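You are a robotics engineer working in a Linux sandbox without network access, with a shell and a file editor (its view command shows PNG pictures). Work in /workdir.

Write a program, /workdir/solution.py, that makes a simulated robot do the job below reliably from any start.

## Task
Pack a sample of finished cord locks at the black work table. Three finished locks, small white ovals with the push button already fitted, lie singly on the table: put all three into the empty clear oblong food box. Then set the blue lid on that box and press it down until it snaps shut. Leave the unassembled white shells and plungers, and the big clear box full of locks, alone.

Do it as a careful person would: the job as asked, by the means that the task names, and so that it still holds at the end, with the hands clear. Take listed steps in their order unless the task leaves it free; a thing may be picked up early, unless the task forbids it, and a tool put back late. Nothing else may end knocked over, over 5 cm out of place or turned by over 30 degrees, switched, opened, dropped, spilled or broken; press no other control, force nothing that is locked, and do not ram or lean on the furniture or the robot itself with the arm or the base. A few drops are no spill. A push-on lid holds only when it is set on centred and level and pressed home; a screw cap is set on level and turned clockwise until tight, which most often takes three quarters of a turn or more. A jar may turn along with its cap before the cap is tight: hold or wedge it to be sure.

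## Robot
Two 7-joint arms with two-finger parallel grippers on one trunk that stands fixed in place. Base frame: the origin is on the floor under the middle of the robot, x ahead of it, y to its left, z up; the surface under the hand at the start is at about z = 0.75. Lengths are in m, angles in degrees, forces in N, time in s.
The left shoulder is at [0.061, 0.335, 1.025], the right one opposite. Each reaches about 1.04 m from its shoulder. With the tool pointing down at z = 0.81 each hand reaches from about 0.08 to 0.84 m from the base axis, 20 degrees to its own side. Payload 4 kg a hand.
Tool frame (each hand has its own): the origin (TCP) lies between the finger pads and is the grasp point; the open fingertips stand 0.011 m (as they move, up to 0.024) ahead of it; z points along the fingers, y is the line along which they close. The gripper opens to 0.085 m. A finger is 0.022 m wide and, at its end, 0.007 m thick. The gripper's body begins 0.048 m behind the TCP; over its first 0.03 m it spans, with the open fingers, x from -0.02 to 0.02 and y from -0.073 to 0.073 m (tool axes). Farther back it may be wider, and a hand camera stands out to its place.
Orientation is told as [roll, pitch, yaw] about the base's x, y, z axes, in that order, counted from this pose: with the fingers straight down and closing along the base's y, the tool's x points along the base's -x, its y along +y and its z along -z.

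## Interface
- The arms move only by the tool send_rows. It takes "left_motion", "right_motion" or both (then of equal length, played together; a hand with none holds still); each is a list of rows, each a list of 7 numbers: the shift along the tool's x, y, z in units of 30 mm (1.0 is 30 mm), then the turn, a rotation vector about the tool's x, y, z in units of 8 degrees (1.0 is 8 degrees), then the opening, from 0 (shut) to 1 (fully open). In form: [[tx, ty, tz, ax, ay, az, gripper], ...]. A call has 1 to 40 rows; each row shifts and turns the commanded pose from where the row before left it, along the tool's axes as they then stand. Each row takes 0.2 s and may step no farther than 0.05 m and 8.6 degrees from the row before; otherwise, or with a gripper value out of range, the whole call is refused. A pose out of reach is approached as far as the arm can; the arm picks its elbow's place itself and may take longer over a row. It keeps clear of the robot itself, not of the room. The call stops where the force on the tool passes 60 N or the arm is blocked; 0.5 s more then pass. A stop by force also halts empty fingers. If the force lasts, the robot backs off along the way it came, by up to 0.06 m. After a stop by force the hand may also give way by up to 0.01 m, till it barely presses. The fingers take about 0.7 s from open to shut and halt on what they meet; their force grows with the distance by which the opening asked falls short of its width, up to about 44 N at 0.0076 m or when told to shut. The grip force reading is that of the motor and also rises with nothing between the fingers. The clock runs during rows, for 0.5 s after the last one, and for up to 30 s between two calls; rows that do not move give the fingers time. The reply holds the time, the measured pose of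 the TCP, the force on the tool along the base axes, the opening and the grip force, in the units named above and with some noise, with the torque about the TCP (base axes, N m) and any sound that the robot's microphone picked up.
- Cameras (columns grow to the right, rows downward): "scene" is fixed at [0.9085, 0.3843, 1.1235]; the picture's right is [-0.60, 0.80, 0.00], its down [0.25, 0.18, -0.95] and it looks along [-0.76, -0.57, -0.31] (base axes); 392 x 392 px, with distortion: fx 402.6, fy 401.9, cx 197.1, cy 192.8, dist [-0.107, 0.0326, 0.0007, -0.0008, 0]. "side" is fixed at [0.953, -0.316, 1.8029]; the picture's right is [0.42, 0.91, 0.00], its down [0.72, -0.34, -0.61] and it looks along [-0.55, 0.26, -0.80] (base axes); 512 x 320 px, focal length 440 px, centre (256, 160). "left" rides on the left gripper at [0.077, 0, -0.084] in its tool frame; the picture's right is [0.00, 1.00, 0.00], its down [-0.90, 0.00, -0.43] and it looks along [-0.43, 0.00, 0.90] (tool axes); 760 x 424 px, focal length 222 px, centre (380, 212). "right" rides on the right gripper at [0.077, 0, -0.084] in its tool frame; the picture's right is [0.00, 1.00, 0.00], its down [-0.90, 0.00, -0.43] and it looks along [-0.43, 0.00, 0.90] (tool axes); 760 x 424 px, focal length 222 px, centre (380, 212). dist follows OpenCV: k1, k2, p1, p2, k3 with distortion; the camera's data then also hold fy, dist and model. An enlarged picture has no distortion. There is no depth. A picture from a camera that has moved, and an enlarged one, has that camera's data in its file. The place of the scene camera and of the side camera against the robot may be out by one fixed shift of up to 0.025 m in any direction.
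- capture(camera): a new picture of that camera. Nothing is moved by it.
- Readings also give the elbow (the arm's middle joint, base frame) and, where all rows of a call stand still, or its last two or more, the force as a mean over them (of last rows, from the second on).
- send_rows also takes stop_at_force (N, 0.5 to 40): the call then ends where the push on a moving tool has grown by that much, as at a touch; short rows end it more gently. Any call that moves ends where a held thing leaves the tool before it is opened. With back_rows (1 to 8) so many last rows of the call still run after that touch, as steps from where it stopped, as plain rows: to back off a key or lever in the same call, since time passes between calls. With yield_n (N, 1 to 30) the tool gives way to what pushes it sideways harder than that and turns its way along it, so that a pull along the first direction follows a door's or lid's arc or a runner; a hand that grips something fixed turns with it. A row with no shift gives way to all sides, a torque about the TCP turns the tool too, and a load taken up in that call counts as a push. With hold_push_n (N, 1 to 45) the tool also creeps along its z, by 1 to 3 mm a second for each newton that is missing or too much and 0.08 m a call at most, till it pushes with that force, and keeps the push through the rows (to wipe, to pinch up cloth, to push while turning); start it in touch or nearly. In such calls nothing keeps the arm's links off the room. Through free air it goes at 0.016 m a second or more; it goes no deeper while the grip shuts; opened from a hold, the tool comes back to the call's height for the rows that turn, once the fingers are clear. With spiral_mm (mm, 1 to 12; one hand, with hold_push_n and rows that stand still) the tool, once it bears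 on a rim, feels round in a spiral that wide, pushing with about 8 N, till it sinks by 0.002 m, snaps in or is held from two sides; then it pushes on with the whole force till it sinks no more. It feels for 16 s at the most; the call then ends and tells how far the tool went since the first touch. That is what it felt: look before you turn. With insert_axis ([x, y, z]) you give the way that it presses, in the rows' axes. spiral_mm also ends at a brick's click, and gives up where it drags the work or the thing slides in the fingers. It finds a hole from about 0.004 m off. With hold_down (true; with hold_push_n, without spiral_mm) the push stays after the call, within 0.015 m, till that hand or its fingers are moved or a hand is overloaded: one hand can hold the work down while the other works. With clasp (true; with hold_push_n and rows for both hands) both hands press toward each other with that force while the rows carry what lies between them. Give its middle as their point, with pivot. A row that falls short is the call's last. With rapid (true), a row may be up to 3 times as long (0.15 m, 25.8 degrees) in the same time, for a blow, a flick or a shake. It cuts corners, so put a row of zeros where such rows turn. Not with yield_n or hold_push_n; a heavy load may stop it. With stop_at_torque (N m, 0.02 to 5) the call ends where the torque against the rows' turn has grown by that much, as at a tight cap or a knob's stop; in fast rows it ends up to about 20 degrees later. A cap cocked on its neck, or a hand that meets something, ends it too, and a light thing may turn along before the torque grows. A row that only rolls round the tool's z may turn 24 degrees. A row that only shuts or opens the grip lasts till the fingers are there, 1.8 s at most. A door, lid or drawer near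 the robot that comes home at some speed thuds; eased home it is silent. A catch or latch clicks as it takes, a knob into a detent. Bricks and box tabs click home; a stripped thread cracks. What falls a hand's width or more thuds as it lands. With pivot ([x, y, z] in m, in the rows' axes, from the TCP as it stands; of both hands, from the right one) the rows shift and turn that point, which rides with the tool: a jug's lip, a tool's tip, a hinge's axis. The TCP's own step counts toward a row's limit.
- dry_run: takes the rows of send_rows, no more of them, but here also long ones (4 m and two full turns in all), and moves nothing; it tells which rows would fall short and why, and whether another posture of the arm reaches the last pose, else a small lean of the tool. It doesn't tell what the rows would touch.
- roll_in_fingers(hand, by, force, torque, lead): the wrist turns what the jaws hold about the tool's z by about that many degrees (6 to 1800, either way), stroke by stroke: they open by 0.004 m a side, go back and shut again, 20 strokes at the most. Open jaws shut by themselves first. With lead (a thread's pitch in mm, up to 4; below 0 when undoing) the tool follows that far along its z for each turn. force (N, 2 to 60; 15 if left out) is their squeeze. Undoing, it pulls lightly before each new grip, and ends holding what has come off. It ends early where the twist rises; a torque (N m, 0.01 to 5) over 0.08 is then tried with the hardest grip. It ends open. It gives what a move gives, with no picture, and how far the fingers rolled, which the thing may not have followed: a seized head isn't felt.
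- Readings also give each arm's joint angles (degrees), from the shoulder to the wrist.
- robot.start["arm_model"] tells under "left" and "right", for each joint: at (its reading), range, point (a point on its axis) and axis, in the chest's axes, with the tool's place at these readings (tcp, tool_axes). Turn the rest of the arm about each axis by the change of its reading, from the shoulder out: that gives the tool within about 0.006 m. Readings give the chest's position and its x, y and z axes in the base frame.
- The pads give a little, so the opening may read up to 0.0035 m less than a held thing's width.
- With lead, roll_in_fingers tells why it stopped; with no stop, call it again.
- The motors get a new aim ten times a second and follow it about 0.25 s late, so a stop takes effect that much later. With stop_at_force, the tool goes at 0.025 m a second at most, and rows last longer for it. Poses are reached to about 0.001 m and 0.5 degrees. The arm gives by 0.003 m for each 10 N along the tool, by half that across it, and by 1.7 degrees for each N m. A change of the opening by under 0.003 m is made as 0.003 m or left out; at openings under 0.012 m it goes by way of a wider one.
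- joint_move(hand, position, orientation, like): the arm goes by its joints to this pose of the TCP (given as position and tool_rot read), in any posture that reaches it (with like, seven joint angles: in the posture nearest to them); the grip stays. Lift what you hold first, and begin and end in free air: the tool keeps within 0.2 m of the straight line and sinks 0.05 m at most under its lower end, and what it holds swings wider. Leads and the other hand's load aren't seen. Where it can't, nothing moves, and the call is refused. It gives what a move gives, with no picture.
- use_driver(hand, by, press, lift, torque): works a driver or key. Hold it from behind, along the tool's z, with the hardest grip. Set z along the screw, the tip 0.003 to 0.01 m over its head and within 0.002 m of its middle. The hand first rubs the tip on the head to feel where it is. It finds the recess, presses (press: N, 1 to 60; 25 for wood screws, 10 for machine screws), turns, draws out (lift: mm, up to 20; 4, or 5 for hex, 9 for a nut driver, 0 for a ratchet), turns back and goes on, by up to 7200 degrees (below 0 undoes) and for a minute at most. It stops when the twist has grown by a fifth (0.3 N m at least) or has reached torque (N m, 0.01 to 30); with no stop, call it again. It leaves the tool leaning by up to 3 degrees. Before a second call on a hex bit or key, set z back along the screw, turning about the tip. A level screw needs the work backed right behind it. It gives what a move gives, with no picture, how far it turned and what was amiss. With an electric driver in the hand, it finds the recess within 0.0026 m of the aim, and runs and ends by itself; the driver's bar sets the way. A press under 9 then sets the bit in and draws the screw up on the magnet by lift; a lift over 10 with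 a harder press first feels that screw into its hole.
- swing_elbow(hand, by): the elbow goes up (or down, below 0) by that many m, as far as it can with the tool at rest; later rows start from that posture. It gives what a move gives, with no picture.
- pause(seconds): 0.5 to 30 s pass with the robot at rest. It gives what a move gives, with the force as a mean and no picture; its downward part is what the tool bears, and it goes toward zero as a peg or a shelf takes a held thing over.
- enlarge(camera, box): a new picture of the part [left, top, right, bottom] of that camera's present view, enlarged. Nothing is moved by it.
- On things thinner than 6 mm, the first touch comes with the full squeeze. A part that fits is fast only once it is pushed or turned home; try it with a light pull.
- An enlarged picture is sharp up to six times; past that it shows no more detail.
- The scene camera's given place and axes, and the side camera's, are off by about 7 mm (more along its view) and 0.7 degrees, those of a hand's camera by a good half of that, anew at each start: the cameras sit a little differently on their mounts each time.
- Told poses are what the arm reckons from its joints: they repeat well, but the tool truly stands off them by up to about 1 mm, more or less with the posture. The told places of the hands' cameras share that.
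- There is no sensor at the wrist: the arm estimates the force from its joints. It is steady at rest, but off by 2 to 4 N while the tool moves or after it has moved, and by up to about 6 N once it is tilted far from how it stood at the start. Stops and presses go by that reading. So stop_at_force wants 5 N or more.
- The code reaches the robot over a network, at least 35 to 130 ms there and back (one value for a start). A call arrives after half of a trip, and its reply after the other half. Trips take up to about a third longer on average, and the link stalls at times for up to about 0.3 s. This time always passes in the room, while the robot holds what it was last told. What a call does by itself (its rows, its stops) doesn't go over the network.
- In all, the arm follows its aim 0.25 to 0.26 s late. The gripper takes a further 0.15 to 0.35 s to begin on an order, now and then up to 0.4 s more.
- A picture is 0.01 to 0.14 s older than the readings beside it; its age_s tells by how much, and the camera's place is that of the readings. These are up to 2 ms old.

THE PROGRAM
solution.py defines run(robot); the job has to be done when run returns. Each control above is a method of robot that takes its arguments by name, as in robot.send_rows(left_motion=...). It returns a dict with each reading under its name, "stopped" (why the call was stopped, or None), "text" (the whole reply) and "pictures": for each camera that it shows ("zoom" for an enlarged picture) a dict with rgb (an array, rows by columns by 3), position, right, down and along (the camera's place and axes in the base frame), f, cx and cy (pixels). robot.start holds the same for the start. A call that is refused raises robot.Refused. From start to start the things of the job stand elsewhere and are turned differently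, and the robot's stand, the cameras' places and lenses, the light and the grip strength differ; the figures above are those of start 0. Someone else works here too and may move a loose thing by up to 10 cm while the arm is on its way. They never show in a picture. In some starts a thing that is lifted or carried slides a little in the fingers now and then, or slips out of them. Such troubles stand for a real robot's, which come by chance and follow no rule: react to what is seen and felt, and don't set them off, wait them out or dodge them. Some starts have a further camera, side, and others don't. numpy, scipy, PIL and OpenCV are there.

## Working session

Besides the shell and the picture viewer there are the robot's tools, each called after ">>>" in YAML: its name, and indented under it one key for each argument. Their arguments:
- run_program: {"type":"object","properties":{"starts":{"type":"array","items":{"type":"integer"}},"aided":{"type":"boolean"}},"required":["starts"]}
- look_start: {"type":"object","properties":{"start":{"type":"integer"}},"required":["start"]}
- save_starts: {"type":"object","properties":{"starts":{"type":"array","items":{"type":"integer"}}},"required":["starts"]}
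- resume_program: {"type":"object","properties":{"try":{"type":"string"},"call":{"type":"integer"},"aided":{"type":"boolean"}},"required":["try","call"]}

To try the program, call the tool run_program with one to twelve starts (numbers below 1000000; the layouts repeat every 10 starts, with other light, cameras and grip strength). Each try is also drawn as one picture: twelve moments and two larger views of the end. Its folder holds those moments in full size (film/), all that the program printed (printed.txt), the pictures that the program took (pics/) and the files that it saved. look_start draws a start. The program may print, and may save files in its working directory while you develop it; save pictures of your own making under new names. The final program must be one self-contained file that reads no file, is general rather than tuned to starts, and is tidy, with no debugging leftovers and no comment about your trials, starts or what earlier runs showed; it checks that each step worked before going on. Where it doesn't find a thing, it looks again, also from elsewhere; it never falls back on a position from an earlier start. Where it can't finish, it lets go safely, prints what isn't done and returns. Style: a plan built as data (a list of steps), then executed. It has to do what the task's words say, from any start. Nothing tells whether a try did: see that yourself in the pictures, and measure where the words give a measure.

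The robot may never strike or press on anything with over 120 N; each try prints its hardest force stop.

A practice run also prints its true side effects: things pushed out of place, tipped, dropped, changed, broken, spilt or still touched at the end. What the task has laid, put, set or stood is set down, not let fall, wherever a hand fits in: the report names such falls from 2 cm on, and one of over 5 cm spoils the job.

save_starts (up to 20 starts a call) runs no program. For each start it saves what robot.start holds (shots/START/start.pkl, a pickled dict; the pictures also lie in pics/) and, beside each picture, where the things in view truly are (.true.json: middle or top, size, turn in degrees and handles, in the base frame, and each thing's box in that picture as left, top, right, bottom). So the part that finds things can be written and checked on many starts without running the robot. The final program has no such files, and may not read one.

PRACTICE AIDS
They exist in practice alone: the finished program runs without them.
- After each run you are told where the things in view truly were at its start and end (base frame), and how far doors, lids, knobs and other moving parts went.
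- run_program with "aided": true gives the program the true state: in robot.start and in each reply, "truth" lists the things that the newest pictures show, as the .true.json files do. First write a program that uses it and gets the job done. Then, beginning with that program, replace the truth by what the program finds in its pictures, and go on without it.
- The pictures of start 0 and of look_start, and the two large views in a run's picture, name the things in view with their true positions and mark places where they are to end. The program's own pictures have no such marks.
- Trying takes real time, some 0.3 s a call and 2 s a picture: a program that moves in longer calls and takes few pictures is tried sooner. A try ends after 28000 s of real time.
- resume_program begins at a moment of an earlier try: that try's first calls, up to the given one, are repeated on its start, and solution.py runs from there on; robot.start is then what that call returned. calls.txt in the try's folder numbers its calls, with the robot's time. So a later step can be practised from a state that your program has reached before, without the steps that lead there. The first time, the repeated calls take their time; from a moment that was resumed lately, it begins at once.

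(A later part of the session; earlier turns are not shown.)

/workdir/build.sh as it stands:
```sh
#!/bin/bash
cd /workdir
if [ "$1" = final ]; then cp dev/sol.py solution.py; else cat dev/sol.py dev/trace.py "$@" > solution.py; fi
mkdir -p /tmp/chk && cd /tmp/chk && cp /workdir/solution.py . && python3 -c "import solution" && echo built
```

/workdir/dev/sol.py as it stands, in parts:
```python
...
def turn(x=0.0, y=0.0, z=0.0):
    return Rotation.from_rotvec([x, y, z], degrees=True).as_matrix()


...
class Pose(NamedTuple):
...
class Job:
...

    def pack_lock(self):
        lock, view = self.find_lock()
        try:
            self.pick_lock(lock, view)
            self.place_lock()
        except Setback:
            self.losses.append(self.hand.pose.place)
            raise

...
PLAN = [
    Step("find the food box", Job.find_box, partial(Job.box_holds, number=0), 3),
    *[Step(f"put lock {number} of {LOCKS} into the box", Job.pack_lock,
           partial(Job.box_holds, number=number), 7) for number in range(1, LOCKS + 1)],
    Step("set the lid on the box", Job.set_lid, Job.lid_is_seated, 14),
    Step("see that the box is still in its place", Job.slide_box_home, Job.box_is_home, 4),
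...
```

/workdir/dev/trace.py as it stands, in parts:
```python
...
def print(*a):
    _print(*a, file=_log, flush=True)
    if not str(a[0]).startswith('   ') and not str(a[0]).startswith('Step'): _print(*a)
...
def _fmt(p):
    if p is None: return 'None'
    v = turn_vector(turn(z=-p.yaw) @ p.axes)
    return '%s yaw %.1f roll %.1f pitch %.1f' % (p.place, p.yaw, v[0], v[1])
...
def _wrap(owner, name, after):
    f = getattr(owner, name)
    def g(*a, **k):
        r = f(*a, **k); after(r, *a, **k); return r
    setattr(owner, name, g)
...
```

>>> resume_program:
  try: "runs/027_start34"
  call: 37
  aided: true

```text
start 34: the program ran to its end; ended at 342 s after 120 calls; force stops 0; side effects: none; picture: runs/031_start34/film.png
truly, at the start (base frame, m): finished cord lock middle [0.58, 0.08, 0.754], turned 90.0 degrees; lidded box middle [0.423, -0.042, 0.78], turned 165.0 degrees; finished cord lock middle [0.44, -0.18, 0.754], turned 90.0 degrees; finished cord lock middle [0.36, -0.16, 0.754], turned 90.0 degrees; cord lock button middle [0.447, -0.18, 0.754], slid to -0.0 (shut 0.0, open 0.004); lid middle [0.46, 0.171, 0.763], turned 90.0 degrees; cord lock button middle [0.367, -0.16, 0.754], slid to -0.0 (shut 0.0, open 0.004); bench scale tare button middle [0.584, -0.135, 0.769], slid to -0.0 (shut 0.0, open 0.002); spring stock bag middle [0.622, -0.395, 0.761]; parts scoop middle [0.648, -0.212, 0.771], turned -180.0 degrees; cord lock button middle [0.587, 0.08, 0.754], slid to -0.0 (shut 0.0, open 0.004); shell stock bag middle [0.619, -0.501, 0.766]; bench scale middle [0.67, -0.08, 0.759], turned -90.0 degrees; clear cup middle [0.755, -0.415, 0.785], turned 90.0 degrees
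truly, at the end (base frame, m): finished cord lock middle [0.451, -0.117, 0.758], turned 167.0 degrees; lidded box middle [0.474, -0.109, 0.78], turned 167.0 degrees; finished cord lock middle [0.487, -0.128, 0.767], turned -42.0 degrees; finished cord lock middle [0.496, -0.097, 0.758], turned -17.0 degrees; lid middle [0.46, 0.171, 0.763], turned 90.0 degrees; spring stock bag middle [0.622, -0.395, 0.761]; shell stock bag middle [0.619, -0.501, 0.766]; cord lock button middle [0.453, -0.11, 0.758], slid to -0.0 (shut 0.0, open 0.004)
truly, parts that move: cord lock button slides from 0 (shut) to 4 (open) mm: -0 at the start, -0 to -0 on the way, -0 at the end; bench scale tare button slides from 0 (shut) to 2 (open) mm: -0 at the start, -0 to -0 on the way, -0 at the end; work lamp switch slides from 0 (shut) to 2 (open) mm: -0 at the start, -0 to -0 on the way, -0 at the end
LOCKS [([0.58, 0.08, 0.754], 90), ([0.392, -0.147, 0.763], 175), ([0.35, -0.14, 0.754], 90)]
Done: the locks are in the box and its lid has snapped shut.
```

```bash
cd /workdir; python3 - <<'EOF'
s=open('dev/sol.py').read()
def rep(a,b):
    global s
    assert s.count(a)==1,(s.count(a),a)
    s=s.replace(a,b)
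rep('''    def pack_lock(self):
''','''    def pack_lock(self, number):
        if len(self.packed) >= number:
            return
''')
rep('''into the box", Job.pack_lock,
''','''into the box", partial(Job.pack_lock, number=number),
''')
open('dev/sol.py','w').write(s)
EOF
cat > dev/x3.py <<'EOF'

def _shift(r, j):
    if not hasattr(j, 'shifted'):
        j.shifted = True; j.box_home = Pose(j.box_home.place + [-0.03, 0.075, 0], j.box_home.axes @ turn(z=25)); print('HOME', _fmt(j.box_home))
_wrap(Job, 'set_lid', _shift)
PLAN[1:4] = []
EOF
./build.sh dev/x3.py
```

```text
built
```

>>> run_program:
  starts: [51,53,58]
  aided: true

```text
start 51: the program ran to its end; ended at 123 s after 72 calls; force stops 0; side effects: none; picture: runs/032_start51/film.png
truly, at the start (base frame, m): finished cord lock middle [0.58, 0.08, 0.754], turned 90.0 degrees; lidded box middle [0.461, -0.016, 0.78], turned -81.0 degrees; finished cord lock middle [0.44, -0.18, 0.754], turned 90.0 degrees; finished cord lock middle [0.36, -0.16, 0.754], turned 90.0 degrees; lid middle [0.46, 0.171, 0.763], turned 90.0 degrees; bench scale tare button middle [0.584, -0.135, 0.769], slid to -0.0 (shut 0.0, open 0.002); cord lock button middle [0.447, -0.18, 0.754], slid to -0.0 (shut 0.0, open 0.004); cord lock button middle [0.587, 0.08, 0.754], slid to -0.0 (shut 0.0, open 0.004); parts scoop middle [0.648, -0.212, 0.771], turned -180.0 degrees; cord lock button middle [0.367, -0.16, 0.754], slid to -0.0 (shut 0.0, open 0.004); bench scale middle [0.67, -0.08, 0.759], turned -90.0 degrees; work lamp middle [0.83, 0.061, 0.978], turned 0.0 degrees; spring stock bag middle [0.622, -0.395, 0.761]; purple cord bag middle [0.826, -0.267, 0.785]; long lilac cord middle [0.826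, -0.264, 0.782]; long lilac cord middle [0.824, -0.267, 0.778]
truly, at the end (base frame, m): finished cord lock middle [0.58, 0.08, 0.754], turned 90.0 degrees; lidded box middle [0.456, -0.011, 0.78], turned -82.0 degrees; finished cord lock middle [0.44, -0.18, 0.754], turned 90.0 degrees; finished cord lock middle [0.36, -0.16, 0.754], turned 90.0 degrees; cord lock button middle [0.367, -0.16, 0.754], slid to -0.0 (shut 0.0, open 0.004); cord lock button middle [0.447, -0.18, 0.754], slid to -0.0 (shut 0.0, open 0.004); spring stock bag middle [0.622, -0.395, 0.761]; shell stock bag middle [0.619, -0.501, 0.766]
truly, parts that move: bench scale tare button slides from 0 (shut) to 2 (open) mm: -0 at the start, -0 to -0 on the way, -0 at the end; cord lock button slides from 0 (shut) to 4 (open) mm: -0 at the start, -0 to -0 on the way, -0 at the end; work lamp switch slides from 0 (shut) to 2 (open) mm: -0 at the start, -0 to -0 on the way, -0 at the end
  Setback: it slipped out of the fingers.
Done: the locks are in the box and its lid has snapped shut.

start 53: the program ran to its end; ended at 110 s after 56 calls; force stops 0; side effects: none; picture: runs/032_start53/film.png
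truly, at the start (base frame, m): finished cord lock middle [0.63, 0.08, 0.754], turned 90.0 degrees; lidded box middle [0.541, -0.047, 0.78], turned -95.0 degrees; finished cord lock middle [0.49, -0.18, 0.754], turned 90.0 degrees; finished cord lock middle [0.41, -0.16, 0.754], turned 90.0 degrees; lid middle [0.51, 0.171, 0.763], turned 90.0 degrees; cord lock button middle [0.417, -0.16, 0.754], slid to -0.0 (shut 0.0, open 0.004); cord lock button middle [0.497, -0.18, 0.754], slid to -0.0 (shut 0.0, open 0.004); bench scale tare button middle [0.634, -0.135, 0.769], slid to -0.0 (shut 0.0, open 0.002); cord lock button middle [0.637, 0.08, 0.754], slid to -0.0 (shut 0.0, open 0.004); parts scoop middle [0.698, -0.212, 0.771], turned -180.0 degrees; bench scale middle [0.72, -0.08, 0.759], turned -90.0 degrees
truly, at the end (base frame, m): finished cord lock middle [0.63, 0.08, 0.754], turned 90.0 degrees; lidded box middle [0.537, -0.041, 0.78], turned -96.0 degrees; finished cord lock middle [0.49, -0.18, 0.754], turned 90.0 degrees; finished cord lock middle [0.41, -0.16, 0.754], turned 90.0 degrees; cord lock button middle [0.417, -0.16, 0.754], slid to -0.0 (shut 0.0, open 0.004); cord lock button middle [0.497, -0.18, 0.754], slid to -0.0 (shut 0.0, open 0.004); spring stock bag middle [0.672, -0.395, 0.761]
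truly, parts that move: cord lock button slides from 0 (shut) to 4 (open) mm: -0 at the start, -0 to -0 on the way, -0 at the end; bench scale tare button slides from 0 (shut) to 2 (open) mm: -0 at the start, -0 to -0 on the way, -0 at the end; work lamp switch slides from 0 (shut) to 2 (open) mm: -0 at the start, -0 to -0 on the way, -0 at the end
Done: the locks are in the box and its lid has snapped shut.

start 58: the program ran to its end; ended at 112 s after 56 calls; force stops 0; side effects: none; picture: runs/032_start58/film.png
truly, at the start (base frame, m): finished cord lock middle [0.63, 0.08, 0.754], turned 90.0 degrees; lidded box middle [0.508, -0.061, 0.78], turned 166.0 degrees; finished cord lock middle [0.49, -0.18, 0.754], turned 90.0 degrees; finished cord lock middle [0.41, -0.16, 0.754], turned 90.0 degrees; lid middle [0.51, 0.171, 0.763], turned 90.0 degrees; cord lock button middle [0.637, 0.08, 0.754], slid to -0.0 (shut 0.0, open 0.004); cord lock button middle [0.417, -0.16, 0.754], slid to -0.0 (shut 0.0, open 0.004); cord lock button middle [0.497, -0.18, 0.754], slid to -0.0 (shut 0.0, open 0.004); bench scale tare button middle [0.634, -0.135, 0.769], slid to -0.0 (shut 0.0, open 0.002); bench scale middle [0.72, -0.08, 0.759], turned -90.0 degrees
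truly, at the end (base frame, m): finished cord lock middle [0.63, 0.08, 0.754], turned 90.0 degrees; lidded box middle [0.502, -0.067, 0.78], turned 166.0 degrees; finished cord lock middle [0.49, -0.18, 0.754], turned 90.0 degrees; finished cord lock middle [0.41, -0.16, 0.754], turned 90.0 degrees; cord lock button middle [0.417, -0.16, 0.754], slid to -0.0 (shut 0.0, open 0.004); cord lock button middle [0.497, -0.18, 0.754], slid to -0.0 (shut 0.0, open 0.004); spring stock bag middle [0.672, -0.395, 0.761]
truly, parts that move: cord lock button slides from 0 (shut) to 4 (open) mm: -0 at the start, -0 to -0 on the way, -0 at the end; bench scale tare button slides from 0 (shut) to 2 (open) mm: -0 at the start, -0 to -0 on the way, -0 at the end; work lamp switch slides from 0 (shut) to 2 (open) mm: -0 at the start, -0 to -0 on the way, -0 at the end
Done: the locks are in the box and its lid has snapped shut.
```

```bash
cd /workdir; cat > dev/x3.py <<'EOF'

def _shift(r, j, side):
    if not hasattr(j, 'shifted'):
        j.shifted = True; j.box_home = Pose(j.box.place + [-0.03, 0.075, 0], j.box.axes @ turn(z=25)); print('HOME', _fmt(j.box_home))
_wrap(Job, 'hook_lid', _shift)
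PLAN[1:4] = []
EOF
./build.sh dev/x3.py
```

```text
built
```

>>> run_program:
  starts: [51,58]
  aided: true

```text
start 51: the program ran to its end; ended at 134 s after 72 calls; force stops 0; side effects: lidded box was pushed out of place; picture: runs/033_start51/film.png
truly, at the start (base frame, m): finished cord lock middle [0.58, 0.08, 0.754], turned 90.0 degrees; lidded box middle [0.461, -0.016, 0.78], turned -81.0 degrees; finished cord lock middle [0.44, -0.18, 0.754], turned 90.0 degrees; finished cord lock middle [0.36, -0.16, 0.754], turned 90.0 degrees; lid middle [0.46, 0.171, 0.763], turned 90.0 degrees; bench scale tare button middle [0.584, -0.135, 0.769], slid to -0.0 (shut 0.0, open 0.002); cord lock button middle [0.447, -0.18, 0.754], slid to -0.0 (shut 0.0, open 0.004); cord lock button middle [0.587, 0.08, 0.754], slid to -0.0 (shut 0.0, open 0.004); parts scoop middle [0.648, -0.212, 0.771], turned -180.0 degrees; cord lock button middle [0.367, -0.16, 0.754], slid to -0.0 (shut 0.0, open 0.004); bench scale middle [0.67, -0.08, 0.759], turned -90.0 degrees; work lamp middle [0.83, 0.061, 0.978], turned 0.0 degrees; spring stock bag middle [0.622, -0.395, 0.761]; purple cord bag middle [0.826, -0.267, 0.785]; long lilac cord middle [0.826, -0.264, 0.782]; long lilac cord middle [0.824, -0.267, 0.778]
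truly, at the end (base frame, m): finished cord lock middle [0.58, 0.08, 0.754], turned 90.0 degrees; lidded box middle [0.435, 0.063, 0.78], turned -56.0 degrees; finished cord lock middle [0.44, -0.18, 0.754], turned 90.0 degrees; finished cord lock middle [0.36, -0.16, 0.754], turned 90.0 degrees; cord lock button middle [0.367, -0.16, 0.754], slid to -0.0 (shut 0.0, open 0.004); cord lock button middle [0.447, -0.18, 0.754], slid to -0.0 (shut 0.0, open 0.004); spring stock bag middle [0.622, -0.395, 0.761]; shell stock bag middle [0.619, -0.501, 0.766]; lid middle [0.436, 0.063, 0.811], turned 124.0 degrees
truly, parts that move: bench scale tare button slides from 0 (shut) to 2 (open) mm: -0 at the start, -0 to -0 on the way, -0 at the end; cord lock button slides from 0 (shut) to 4 (open) mm: -0 at the start, -0 to -0 on the way, -0 at the end; work lamp switch slides from 0 (shut) to 2 (open) mm: -0 at the start, -0 to -0 on the way, -0 at the end
HOME [0.4301 0.0585 0.8113] yaw 123.8 roll 0.0 pitch -0.0
Done: the locks are in the box and its lid has snapped shut.

start 58: the program ran to its end; ended at 138 s after 72 calls; force stops 0; side effects: lidded box was pushed out of place; picture: runs/033_start58/film.png
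truly, at the start (base frame, m): finished cord lock middle [0.63, 0.08, 0.754], turned 90.0 degrees; lidded box middle [0.508, -0.061, 0.78], turned 166.0 degrees; finished cord lock middle [0.49, -0.18, 0.754], turned 90.0 degrees; finished cord lock middle [0.41, -0.16, 0.754], turned 90.0 degrees; lid middle [0.51, 0.171, 0.763], turned 90.0 degrees; cord lock button middle [0.637, 0.08, 0.754], slid to -0.0 (shut 0.0, open 0.004); cord lock button middle [0.417, -0.16, 0.754], slid to -0.0 (shut 0.0, open 0.004); cord lock button middle [0.497, -0.18, 0.754], slid to -0.0 (shut 0.0, open 0.004); bench scale tare button middle [0.634, -0.135, 0.769], slid to -0.0 (shut 0.0, open 0.002); bench scale middle [0.72, -0.08, 0.759], turned -90.0 degrees
truly, at the end (base frame, m): finished cord lock middle [0.63, 0.08, 0.754], turned 90.0 degrees; lidded box middle [0.48, 0.007, 0.78], turned -169.0 degrees; finished cord lock middle [0.49, -0.18, 0.754], turned 90.0 degrees; finished cord lock middle [0.41, -0.16, 0.754], turned 90.0 degrees; cord lock button middle [0.417, -0.16, 0.754], slid to -0.0 (shut 0.0, open 0.004); cord lock button middle [0.497, -0.18, 0.754], slid to -0.0 (shut 0.0, open 0.004); spring stock bag middle [0.672, -0.395, 0.761]
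truly, parts that move: cord lock button slides from 0 (shut) to 4 (open) mm: -0 at the start, -0 to -0 on the way, -0 at the end; bench scale tare button slides from 0 (shut) to 2 (open) mm: -0 at the start, -0 to -0 on the way, -0 at the end; work lamp switch slides from 0 (shut) to 2 (open) mm: -0 at the start, -0 to -0 on the way, -0 at the end
HOME [0.4799 0.0145 0.8109] yaw -169.0 roll -0.0 pitch 0.0
Done: the locks are in the box and its lid has snapped shut.
```

```bash
cd /workdir; grep -v "^     fit" runs/033_start51/trace.txt | cut -c1-190 | tail -32; grep -h "heard" runs/0[23]*/trace.txt | sed "s/.*\[\('heard.*\)\]/\1/" | sort | uniq -c
```

```text
   lid [ 0.452  -0.0102  0.8029] yaw -81.1 roll 0.2 pitch 0.2 [('lidded b', [0.453, -0.01, 0.78], -81.0, 0), ('lid', [0.453, -0.01, 0.811], 99.0, 0)]
Step: see that the box is still in its place.
    t94.1 l n6 [0.3832, 0.0318, 0.9486] [0.0, 0.0, 99.0] F [0.9, -1.0, 0.7] w 0.0851   
    t95.9 l n6 [0.5026, 0.0497, 0.9485] [0.0, 0.0, 98.5] F [-1.1, -0.8, -0.5] w 0.0851   
   lid [ 0.4521 -0.0101  0.803 ] yaw -81.1 roll 0.4 pitch 0.2 [('lidded b', [0.453, -0.01, 0.78], -81.0, 0), ('lid', [0.453, -0.01, 0.811], 99.0, 0)]
    t97.8 l n6 [0.4092, -0.0182, 0.8804] [-0.4, -0.2, 99.2] F [0.3, -0.4, 0.4] w 0.0264   
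    t100.7 l n12 [0.4099, -0.0163, 0.8531] [-0.4, -0.2, 98.7] F [0.0, -0.2, 0.6] w 0.0264 {'stop_at_force': 6.0}  
   felt 0.8 mm short t 100.7 [ 0.4099 -0.0163  0.8531] [0.0, -0.2, 0.6]
   see_lid 1 rel [ 0.0009 -0.0004 -0.0126] yaw 0.3 roll -0.1 pitch 0.3 world [ 0.4523 -0.0105  0.8027] yaw -81.0 roll 0.3 pitch 0.5 guess [ 0.4521 -0.0101  0.803 ] yaw -81.1 roll 0.4 pitch 0
    t103.4 l n10 [0.4097, -0.0175, 0.8387] [-0.5, -0.5, 99.0] F [-1.3, -1.3, 0.8] w 0.0264 {'stop_at_force': 6.0}  
   felt 0.3 mm short t 103.4 [ 0.4097 -0.0175  0.8387] [-1.3, -1.3, 0.8]
    t105.1 l n3 [0.4105, -0.0176, 0.8389] [-0.4, -0.4, 99.1] F [-1.4, -0.6, 2.2] w 0.0119   
   grip 0.000 -> 0.0119 28.2 [-1.4, -0.6, 2.2]
    t108.7 l n15 [0.3948, 0.0348, 0.8391] [-0.1, 0.0, 123.9] F [0.9, -3.6, 3.1] w 0.0119   
    t110.2 l n3 [0.3946, 0.0349, 0.8386] [-0.1, -0.1, 123.9] F [-0.2, -1.8, 2.1] w 0.0261   
   grip 0.026 -> 0.0261 0.1 [-0.2, -1.8, 2.1]
    t111.8 l n5 [0.3945, 0.0349, 0.8908] [-0.1, 0.0, 123.9] F [0.8, -0.5, -1.4] w 0.0261   ['heard: snap']
    t113.7 l n4 [0.3507, 0.0675, 0.9477] [0.0, 0.2, 123.9] F [0.2, -0.2, -0.5] w 0.0851   
    t115.3 l n5 [0.4504, 0.1342, 0.9476] [0.1, -0.4, 123.6] F [-0.1, -0.2, 0.9] w 0.0851   
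   lid [0.4346 0.0629 0.8028] yaw -56.1 roll 0.2 pitch 0.3 [('lidded b', [0.435, 0.063, 0.78], -56.0, 0), ('lid', [0.435, 0.064, 0.811], 124.0, 0)]
Step: press the lid shut.
    t117.5 l n5 [0.4349, 0.0621, 0.8608] [0.0, 0.1, 123.8] F [0.0, -0.1, 0.6] w 0.0   
    t121.2 l n19 [0.4351, 0.0622, 0.8386] [0.0, 0.1, 123.8] F [0.0, 0.2, 1.5] w 0.0 {'stop_at_force': 6.0} stopped in row 16 (left hand): the force on the tool changed by as muc 
   felt 5.8 mm short t 121.2 [0.4351 0.0622 0.8386] [0.0, 0.2, 1.5]
    t124.2 l n12 [0.4355, 0.0616, 0.8379] [-0.3, 0.3, 123.8] F [-5.2, 3.4, 29.7] w 0.0 {'hold_push_n': 30}  
    t125.7 l n5 [0.4351, 0.0627, 0.8869] [0.0, 0.1, 123.8] F [-0.5, -0.2, -0.8] w 0.0   
    t127.3 l n5 [0.3548, 0.0719, 0.9482] [-0.1, -0.1, 123.9] F [0.1, 0.0, -0.7] w 0.0851   
    t129.1 l n6 [0.4543, 0.1388, 0.9479] [0.0, -0.1, 123.9] F [-1.5, -1.0, 0.3] w 0.0851   
   lid [0.4352 0.0627 0.8029] yaw -56.1 roll 0.1 pitch 0.3 [('lidded b', [0.435, 0.063, 0.78], -56.0, 0), ('lid', [0.436, 0.063, 0.811], 124.0, 0)]
Done: the locks are in the box and its lid has snapped shut.
    t130.4 r n3 [0.3297, -0.4195, 1.0505] [0.1, 0.0, -44.9] F [-0.2, -1.2, 0.4] w 0.0851   
    t133.8 l n13 [0.3292, 0.4201, 1.0497] [-0.4, 0.1, 45.3] F [0.9, -0.5, 0.6] w 0.0851   
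      6 'heard: click'
     31 'heard: snap'
     10 'heard: thud'
```

```bash
cd /workdir; grep -n "Step: put lock 2" -A12 runs/028_start42/trace.txt | cut -c1-170; grep "calib right" runs/028_start42/trace.txt | cut -c1-150; sed -n 22,32p runs/028_start42/calls.txt | tr '\n' ';'
```

```text
49:Step: put lock 2 of 3 into the box.
50-    t76.0 r n23 [0.4569, -0.1322, 0.8801] [-0.3, 0.1, -24.9] F [-1.0, -0.5, -2.5] w 0.0264   
51-   lock [ 0.41   -0.1105  0.7536] yaw 0.0 roll 0.0 pitch 0.0 grasp yaw 0 entry [0.    0.    0.021] [('finished', [0.63, 0.13, 0.754], 90.0, 90), ('finished', [0.511, -
52-    t78.2 r n6 [0.4096, -0.1102, 0.8701] [-0.1, -0.2, -0.1] F [0.6, 0.9, -1.8] w 0.0376   
53-    t84.0 r n26 [0.4101, -0.1101, 0.7746] [0.3, 0.1, -0.1] F [-0.3, 0.5, 0.2] w 0.0376 {'stop_at_force': 6.0}  
54-   felt 0.4 mm short t 84.0 [ 0.4101 -0.1101  0.7746] [-0.3, 0.5, 0.2]
55-    t85.8 r n3 [0.4101, -0.1101, 0.7748] [0.3, 0.1, -0.1] F [-0.3, 0.4, 0.5] w 0.024   
56-   grip 0.012 -> 0.024 26.1 [-0.3, 0.4, 0.5]
57-    t87.8 r n7 [0.4098, -0.1106, 0.8699] [-0.1, -0.3, 0.4] F [0.1, 1.3, -0.5] w 0.024   
58-    t89.6 r n6 [0.4849, 0.0156, 0.8695] [5.9, 0.1, -2.7] F [-1.9, 0.7, -1.2] w 0.024   
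59-     fit box 1 0.98
60-   box [ 0.4974 -0.0011  0.8104] yaw 87.7 roll 0.0 pitch 0.0 [('lidded b', [0.498, -0.001, 0.78], -92.0, 0)]
61-    t91.0 r n3 [0.4839, 0.0161, 0.8501] [5.8, 0.1, -2.2] F [0.2, 1.4, 0.0] w 0.024   
   calib right [ 1.8893  1.2266 -7.7277] [0.0718 0.1719 0.3578] box [ 0.4981 -0.0013  0.8106] yaw 87.6 roll 0.0 pitch 0.0 [('lidded b', [0.498, -0.001
22 54.8 s send_rows;23 54.9 s enlarge;24 56.2 s send_rows;25 60.9 s send_rows;26 62.5 s send_rows;27 64.3 s send_rows;28 70.3 s send_rows;29 70.5 s enlarge;30 76.0 s send_rows;31 76.1 s enlarge;32 78.2 s send_rows;
```

```bash
cd /workdir && cat build.sh && wc -l dev/sol.py && sed -n 1,420p dev/sol.py
```

```text
#!/bin/bash
cd /workdir
if [ "$1" = final ]; then cp dev/sol.py solution.py; else cat dev/sol.py dev/trace.py "$@" > solution.py; fi
mkdir -p /tmp/chk && cd /tmp/chk && cp /workdir/solution.py . && python3 -c "import solution" && echo built
1109 dev/sol.py
"""Pack three finished cord locks into the food box, set the lid on and press it shut.

Everything is found with the hand cameras. Each hand first works out how its camera really
sits, from several views of the box's rim. Lengths are in m and angles in degrees, except
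where a name or a comment says mm.
"""
from functools import partial
from itertools import product
from typing import Callable, NamedTuple

import cv2
import numpy as np
from scipy.optimize import least_squares
from scipy.spatial.transform import Rotation

MM = 0.001
UP = np.array([0.0, 0.0, 1.0])
DOWN = np.diag([-1.0, 1.0, -1.0])   # tool axes with the fingers down, at yaw 0

# The robot
ROUGH_TABLE = 0.75
SHOULDER = np.array([0.061, 0.335])
REACH = 0.72                        # level distance from the shoulder, fingers down
FULL_OPENING = 0.085
FINGERTIP = 0.0246                  # ahead of the TCP, fingers nearly shut
TOUCH = 6.0                         # N
GRIPPER = np.array([[i * x, j * y, z] for i in (1, -1) for j in (1, -1)     # its outermost points
                    for x, y, z in ((0.011, 0.02, 0.024), (0.015, 0.045, -0.015), (0.015, 0.059, -0.033))])

# The things. The box's frame lies in the middle of its rim. The lid's lies in the middle of
# its skirt's lower edge, with x toward the tab that hangs lowest. A lock's x is its button's way.
LOCKS = 3
BOX_HEIGHT = 0.061
BOX_DEPTH = 0.057
LOCK_MIDDLE = 0.004                 # over what it lies on
LID_SEAT = 0.0085                   # how far the skirt of a seated lid reaches below the rim
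LID_RECESS = 0.0134                 # height of the floor of the lid's top
LID_RIDGE = 0.0428                  # from the lid's middle to the ridge along its long side
HOVER = 0.028                       # how high over the rim the lid is carried
SLOTS = [(-0.019, -0.0145), (0.019, 0.0145), (0.019, -0.0145), (-0.019, 0.0145)]

# Camera places (x, y, yaw) from which the left hand searches; mirrored for the right one.
LOOKOUTS = [(0.35, 0.12, 20), (0.52, 0.10, 110), (0.36, 0.36, 50), (0.30, 0.02, 120),
            (0.50, 0.30, 190)]

# The hand's (yaw, height, roll) for the views of the box that calibrate its camera, and spares.
SURVEY = [(190, 0.25, 0), (100, 0.2, 22), (100, 0.2, -22), (20, 0.25, 0), (55, 0.22, -20),
          (145, 0.22, 20)]

# The lid fits with half a millimetre to spare, so it is hooked on and drags the light box
# into line: first by its far side, then by its tab end. Each stage gives its rows, then the
# leading corner's overhang along and across and its depth (mm), then the lid's roll and pitch.
HOOK = [(0, 5, 5, -8, 8, 3.5), (5, 5, 5, 7, 8, 3.5), (6, 5, -3, 7, 8, 3.5),
        (4, 5, -4, 5.5, 4, 2.9), (8, 5, -6, 5.5, 0, 2.9), (1, 5, -5.6, 6, 0, 3.5),
        (7, -4.5, -5.6, 6, 0, 3.5), (8, -6.5, -5.6, 4.5, 0, 0), (1, -6.5, -5.6, 5.5, 0, 0)]


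class Setback(Exception):
    """Something did not go as expected; the step may be tried again."""


def expect(condition, otherwise):
    if not condition:
        raise Setback(otherwise)


# ---------------------------------------------------------------- geometry

def turn(x=0.0, y=0.0, z=0.0):
    return Rotation.from_rotvec([x, y, z], degrees=True).as_matrix()


def turn_vector(axes):
    return Rotation.from_matrix(axes).as_rotvec(degrees=True)


def wrap(angle, period=360.0):
    return (angle + period / 2) % period - period / 2


def yaw_of(axes):
    return np.degrees(np.arctan2(axes[1, 0] - axes[0, 1], axes[0, 0] + axes[1, 1]))


def apart(a, b):
    """Distance as seen from above."""
    return np.linalg.norm(np.subtract(a[:2], b[:2]))


def among(place, others):
    return any(apart(place, other) < 0.01 for other in others)


def crossing(eyes, marks):
    """The point nearest to the lines from the eyes through the marks."""
    ways = [(mark - eye) / np.linalg.norm(mark - eye) for eye, mark in zip(eyes, marks)]
    across = [np.eye(3) - np.outer(way, way) for way in ways]
    return np.linalg.lstsq(sum(across), sum(a @ eye for a, eye in zip(across, eyes)))[0]


class Pose(NamedTuple):
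    place: np.ndarray
    axes: np.ndarray = np.eye(3)

    @property
    def yaw(self):
        return yaw_of(self.axes)

    @property
    def tilt(self):
        return np.degrees(np.arccos(min(1.0, abs(self.axes[2, 2]))))

    def carry(self, points):
        return np.asarray(points) @ self.axes.T + self.place

    def local(self, points):
        return (np.asarray(points) - self.place) @ self.axes

    def __matmul__(self, other):
        return Pose(self.carry(other.place), self.axes @ other.axes)

    def inverse(self):
        return Pose(-self.place @ self.axes, self.axes.T)

    def moved(self, x=0.0, y=0.0, z=0.0):
        """Shifted along its own axes."""
        return Pose(self.carry([x, y, z]), self.axes)

    def turned(self, x=0.0, y=0.0, z=0.0):
        """Turned about its own axes."""
        return Pose(self.place, self.axes @ turn(x, y, z))

    def nudged(self, by):
        """Shifted by three numbers in mm and turned by three more."""
        return self.moved(*(MM * by[:3])).turned(*by[3:])

    def at_height(self, z):
        return Pose(np.array([*self.place[:2], z]), self.axes)

    def facing(self, yaw):
        """Itself or its half turn, whichever points nearer to that yaw."""
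        return self if abs(wrap(self.yaw - yaw)) <= 90 else self.turned(z=180)

    def near(self, other, distance, angle):
        return (np.linalg.norm(self.place - other.place) < distance
                and np.linalg.norm(turn_vector(self.axes.T @ other.axes)) < angle)


ORIGIN = Pose(np.zeros(3))


def pointing_down(place, yaw):
    return Pose(np.array(place, float), turn(z=yaw) @ DOWN)


# ---------------------------------------------------------------- pictures

def camera_of(picture):
    axes = np.array([picture[key] for key in ("right", "down", "along")]).T
    return Pose(np.array(picture["position"]), Rotation.from_matrix(axes).as_matrix())


def sample(image, pixels):
    return cv2.remap(image, pixels.astype(np.float32), None, cv2.INTER_LINEAR,
                     borderMode=cv2.BORDER_REPLICATE)


def brightness(rgb):
    return np.log(rgb.mean(-1) + 15)


def blueness(rgb):
    return (rgb[..., 2] - 0.6 * rgb[..., 0]) / 100


def is_blue(rgb):
    red, green, blue = np.moveaxis(rgb, -1, 0)
    return (blue > 1.35 * red + 12) & (blue > 1.15 * green) & (green > 1.08 * red)


class View:
    """A hand camera's picture; mount is the camera's true pose against the told one."""

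    def __init__(self, picture, mount, finger_gap):
        self.rgb = picture["rgb"].astype(np.float32)
        self.told = camera_of(picture)
        self.camera = self.told @ mount
        self.f = picture["f"]
        self.centre = np.array([picture["cx"], picture["cy"]]) - 0.5
        self.size = np.array(self.rgb.shape[1::-1])
        self.finger_gap = finger_gap

    def pixels(self, points, camera=None):
        local = (camera or self.camera).local(points)
        return self.f * local[..., :2] / np.maximum(local[..., 2:], MM) + self.centre

    def shows(self, pixels):
        """Which pixels lie in the picture and clear of the hand's own fingers."""
        u, v = np.moveaxis((pixels - self.centre) / self.f, -1, 0)
        clear = v < 0.06 + 0.6 * np.abs(np.abs(u) - (self.finger_gap / 2 + 0.004) / 0.12)
        return clear & np.all((pixels > 1) & (pixels < self.size - 2), axis=-1)


class Chart:
    """Part of a view, redrawn from straight above and true to scale at one height."""

    def __init__(self, view, middle, half, cell):
        self.cell = cell
        xs, ys = np.meshgrid(*(np.arange(-h, h, cell) for h in np.broadcast_to(half, 2)))
        self.points = np.dstack([xs, ys, 0 * xs]) + middle
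        pixels = view.pixels(self.points)
        height = view.camera.place[2] - middle[2]
        shrink = view.f * cell / height
        self.rgb = sample(cv2.GaussianBlur(view.rgb, (0, 0), max(0.1, 0.4 * shrink)), pixels)
        steep = np.linalg.norm(self.points - view.camera.place, axis=-1) < 2 * height
        self.shown = view.shows(pixels) & steep


def disk(size):
    return cv2.getStructuringElement(cv2.MORPH_ELLIPSE, (int(size) | 1,) * 2)


def likeness(image, pattern, mask):
    """Their normalised correlation under the mask, with the pattern centred on each pixel."""
    weight = (mask / mask.sum()).astype(np.float32)
    kernel = weight * (pattern - np.sum(weight * pattern))
    spread = np.abs(cv2.filter2D(image ** 2, -1, weight) - cv2.filter2D(image, -1, weight) ** 2)
    return cv2.filter2D(image, -1, kernel) / np.sqrt((spread + 1) * np.sum(kernel * pattern))


def peaks(score, least, spacing, most):
    """The highest cells of a score map that lie apart, as (score, row, column)."""
    score, found = score.copy(), []
    while len(found) < most:
        _, best, _, (column, row) = cv2.minMaxLoc(score)
        if best < least:
            break
        found.append((best, row, column))
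        cv2.circle(score, (column, row), int(spacing), -1.0, -1)
    return found


# ---------------------------------------------------------------- fitting outlines

class Oblong:
    """A body with rounded corners, as rings of (length, width, corner radius, height) in mm.

    shade turns a picture into values that fall by more than `faint` across the body's edge;
    cover tells by its colour where something else hides the body.
    """

    def __init__(self, rings, shade, faint, plain_ends, cover=None):
        self.shade, self.faint, self.cover = shade, faint, cover
        self.length, self.width, self.radius = MM * np.array(rings[0][:3])
        spots = [(t, s, 90 * s) for s in (1, -1) for t in np.linspace(-0.95, 0.95, 30)]
        spots += [(np.sign(180 - (a + 90) % 360), np.sign(180 - a), a) for a in np.arange(4.5, 360, 9)]
        if plain_ends:
            spots += [(s, t, 90 - 90 * s) for s in (1, -1) for t in np.linspace(-0.9, 0.9, 16)]
        x, y, angle = np.array(spots).T
        self.normals = np.c_[np.cos(np.radians(angle)), np.sin(np.radians(angle)), 0 * x]
        self.rings = MM * np.array([
            np.c_[x * (length / 2 - r), y * (width / 2 - r), z + 0 * x] + r * self.normals
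            for length, width, r, z in rings])

    def silhouette(self, eye):
        rays = self.rings - eye
        spread = np.sum(rays * self.normals, axis=-1) / np.abs(rays[..., 2])
        return self.rings[spread.argmax(0), np.arange(len(self.normals))]

    def outward(self, pose, points):
        """The level way to the points from the oblong that joins the corners' centres."""
        local = pose.local(points) * [1, 1, 0]
        core = [self.length / 2 - self.radius, self.width / 2 - self.radius, 0]
        return (local - np.clip(local, np.negative(core), core)) @ pose.axes.T

    def gap(self, pose, points):
        """How far points lie outside the body, as seen from above."""
        return np.linalg.norm(self.outward(pose, points), axis=-1) - self.radius


BOX = Oblong([(162, 90, 26, -1.3), (143, 71, 17, -58)], brightness, 0.03,
             plain_ends=True, cover=is_blue)
LID = Oblong([(170, 98, 30, 0.5), (170, 98, 30, 14), (167, 95, 28.5, 16.3)], blueness, 0.1,
             plain_ends=False)


class Edges(NamedTuple):
    """Where points of an outline were seen: their pixels times gauge should come to level (mm)."""
    view: View
    points: np.ndarray
    gauge: np.ndarray
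    level: np.ndarray
    sought: int

    def misses(self, pose, camera=None):
        pixels = self.view.pixels(pose.carry(self.points), camera)
        return np.sum(self.gauge * pixels, axis=1) - self.level

    def agreement(self, pose, camera=None):
        return np.sum(np.abs(self.misses(pose, camera)) < 0.8) / max(self.sought, 45)


def trace(shape, view, pose, reach):
    """Find the outermost edge within reach (mm) of each point of the expected outline."""
    points = shape.silhouette(pose.local(view.camera.place))
    here, outside, beside = (view.pixels(pose.carry(points + MM * step))
                             for step in (0, shape.normals, np.cross(UP, shape.normals)))
    tangent = beside - here
    normal = tangent[:, ::-1] * [1, -1] / (np.linalg.norm(tangent, axis=1, keepdims=True) + 1e-9)
    normal *= np.sign(np.sum(normal * (outside - here), axis=1, keepdims=True))
    scale = view.f * MM / np.maximum(view.camera.local(pose.carry(points))[:, 2:], 0.05)

    step = max(reach / 24, 0.12)
    step_pixels = step * np.median(scale)
    offsets = np.arange(-32, 33) * step
    lines = here[:, None] + offsets[:, None] * (normal * scale)[:, None]
    image = cv2.GaussianBlur(shape.shade(view.rgb), (0, 0), 0.7 * max(1, step_pixels))
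    profile = np.mean([sample(image, lines + t * tangent[:, None])
                       for t in np.linspace(-1.2, 1.2, 5)], axis=0)
    span = int(np.clip(round(1 / step_pixels), 1, 6))
    fall = np.roll(profile, span, 1) - np.roll(profile, -span, 1)
    edge = (fall > np.roll(fall, 1, 1)) & (fall >= np.roll(fall, -1, 1))
    edge &= (np.abs(offsets) <= reach) & view.shows(lines)
    edge &= fall > np.clip(0.4 * np.max(fall * edge, axis=1, keepdims=True),
                           shape.faint, 3 * shape.faint)

    sought = view.shows(here)
    if shape.cover:
        sought &= ~shape.cover(sample(view.rgb, here[None])[0])
    rows = np.flatnonzero(edge.any(1) & sought)
    at = len(offsets) - 1 - edge[rows, ::-1].argmax(1)
    before, top, after = (fall[rows, at + d] for d in (-1, 0, 1))
    offset = offsets[at] + step * 0.5 * (before - after) / (before - 2 * top + after)
    gauge = (normal / scale)[rows]
    return Edges(view, points[rows], gauge, np.sum(gauge * here[rows], axis=1) + offset, sought.sum())


def settle(misses, slack, start, tolerance):
    """Robust least squares; slack tells how far each unknown is expected to stray from zero."""
    slack = np.asarray(slack, float)

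    def cost(values):
        miss = misses(values) / tolerance
        return np.r_[0.3 * np.sign(miss) * np.sqrt(np.log1p(miss ** 2)), values / slack]

    return least_squares(cost, start, x_scale=slack, max_nfev=25, ftol=1e-4).x


def fit(shape, views, guess, slack, reaches, pivot=ORIGIN):
    """The pose near guess that suits the views best, and the share of its outline that agrees."""
    def pose(change):
        return (guess @ pivot).nudged(change) @ pivot.inverse()

    best = np.zeros(6)
    for reach in reaches:
        traces = [trace(shape, view, pose(best), reach) for view in views]
        best = settle(lambda change: np.concatenate([t.misses(pose(change)) for t in traces]),
                      slack, best, max(reach / 5, 0.3))
    return pose(best), min(t.agreement(pose(best)) for t in traces)


def fit_mount(traces, box):
    """The camera's mount and the box's pose that explain several views of the box at once."""
    def misses(change):
        pose, mount = box.nudged(change[:6]), ORIGIN.nudged(change[6:])
        return np.concatenate([t.misses(pose, t.view.told @ mount) for t in traces])

    change = np.zeros(12)
    for tolerance in (5, 1, 0.3):
        change = settle(misses, (30, 30, 15, 1e-3, 1e-3, 10, 5, 5, 7, 0.6, 0.6, 0.6), change, tolerance)
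    pose, mount = box.nudged(change[:6]), ORIGIN.nudged(change[6:])
    return mount, pose, min(t.agreement(pose, t.view.told @ mount) for t in traces)


# ---------------------------------------------------------------- spotting things

def guess_boxes(view, middle, half):
    """Poses within `half` of middle at which something like the box's rim shows."""
    chart = Chart(view, middle, np.add(half, 0.1), 2 * MM)
    shade = cv2.GaussianBlur(brightness(chart.rgb), (0, 0), 0.7)
    slope = np.dstack([cv2.Scharr(shade, -1, 1, 0), cv2.Scharr(shade, -1, 0, 1)]) / 32
    slope /= np.linalg.norm(slope, axis=-1, keepdims=True) + 0.025
    slope[cv2.dilate((is_blue(chart.rgb) | ~chart.shown).astype(np.uint8), np.ones((5, 5))) > 0] = 0
    yaws, scores = np.arange(0, 180, 3), []
    for yaw in yaws:
        rim, normals = ((a @ turn(z=yaw).T)[:, :2] for a in (BOX.rings[0], BOX.normals))
        columns, rows = np.rint(rim / chart.cell + 47).astype(int).T
        kernel = np.zeros((95, 95, 2), np.float32)
        np.add.at(kernel, (rows, columns), -normals / len(rim))
        scores.append(sum(cv2.filter2D(slope[..., i], -1, kernel[..., i], borderType=cv2.BORDER_CONSTANT)
                          for i in (0, 1)))
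    scores = np.array(scores)
    return [Pose(chart.points[row, column], turn(z=yaws[scores[:, row, column].argmax()]))
            for _, row, column in peaks(scores.max(0), 0.25, 25, 3)]


def spot_box(view, middle, half, height_slack):
    """The box's pose, or None; its rim may seem some height_slack (mm) higher or lower."""
    best, most = None, 0.6
    for lift in (0, 1.2, -1.2):
        for guess in guess_boxes(view, middle + lift * height_slack * MM * UP, half):
            pose, agreement = fit_box(view, guess, height_slack)
            if agreement > 0.9:
                return pose
            if agreement > most:
                best, most = pose, agreement
    return best


def fit_box(view, guess, height_slack):
    return fit(BOX, [view], guess, (15, 15, height_slack, 1e-3, 1e-3, 8), (6, 4, 2, 1.5))


def spot_lid(view, middle, half):
    """A rough, level pose of the largest blue thing, if it is large enough to be the lid."""
    chart = Chart(view, middle, half, 2 * MM)
    blue = (is_blue(chart.rgb) & chart.shown).astype(np.uint8)
    count, labels = cv2.connectedComponents(cv2.morphologyEx(blue, cv2.MORPH_OPEN, np.ones((3, 3))))
    points = max((chart.points[labels == label] for label in range(1, count)), key=len, default=[])
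    if len(points) * chart.cell ** 2 < 0.3 * LID.length * LID.width:
```

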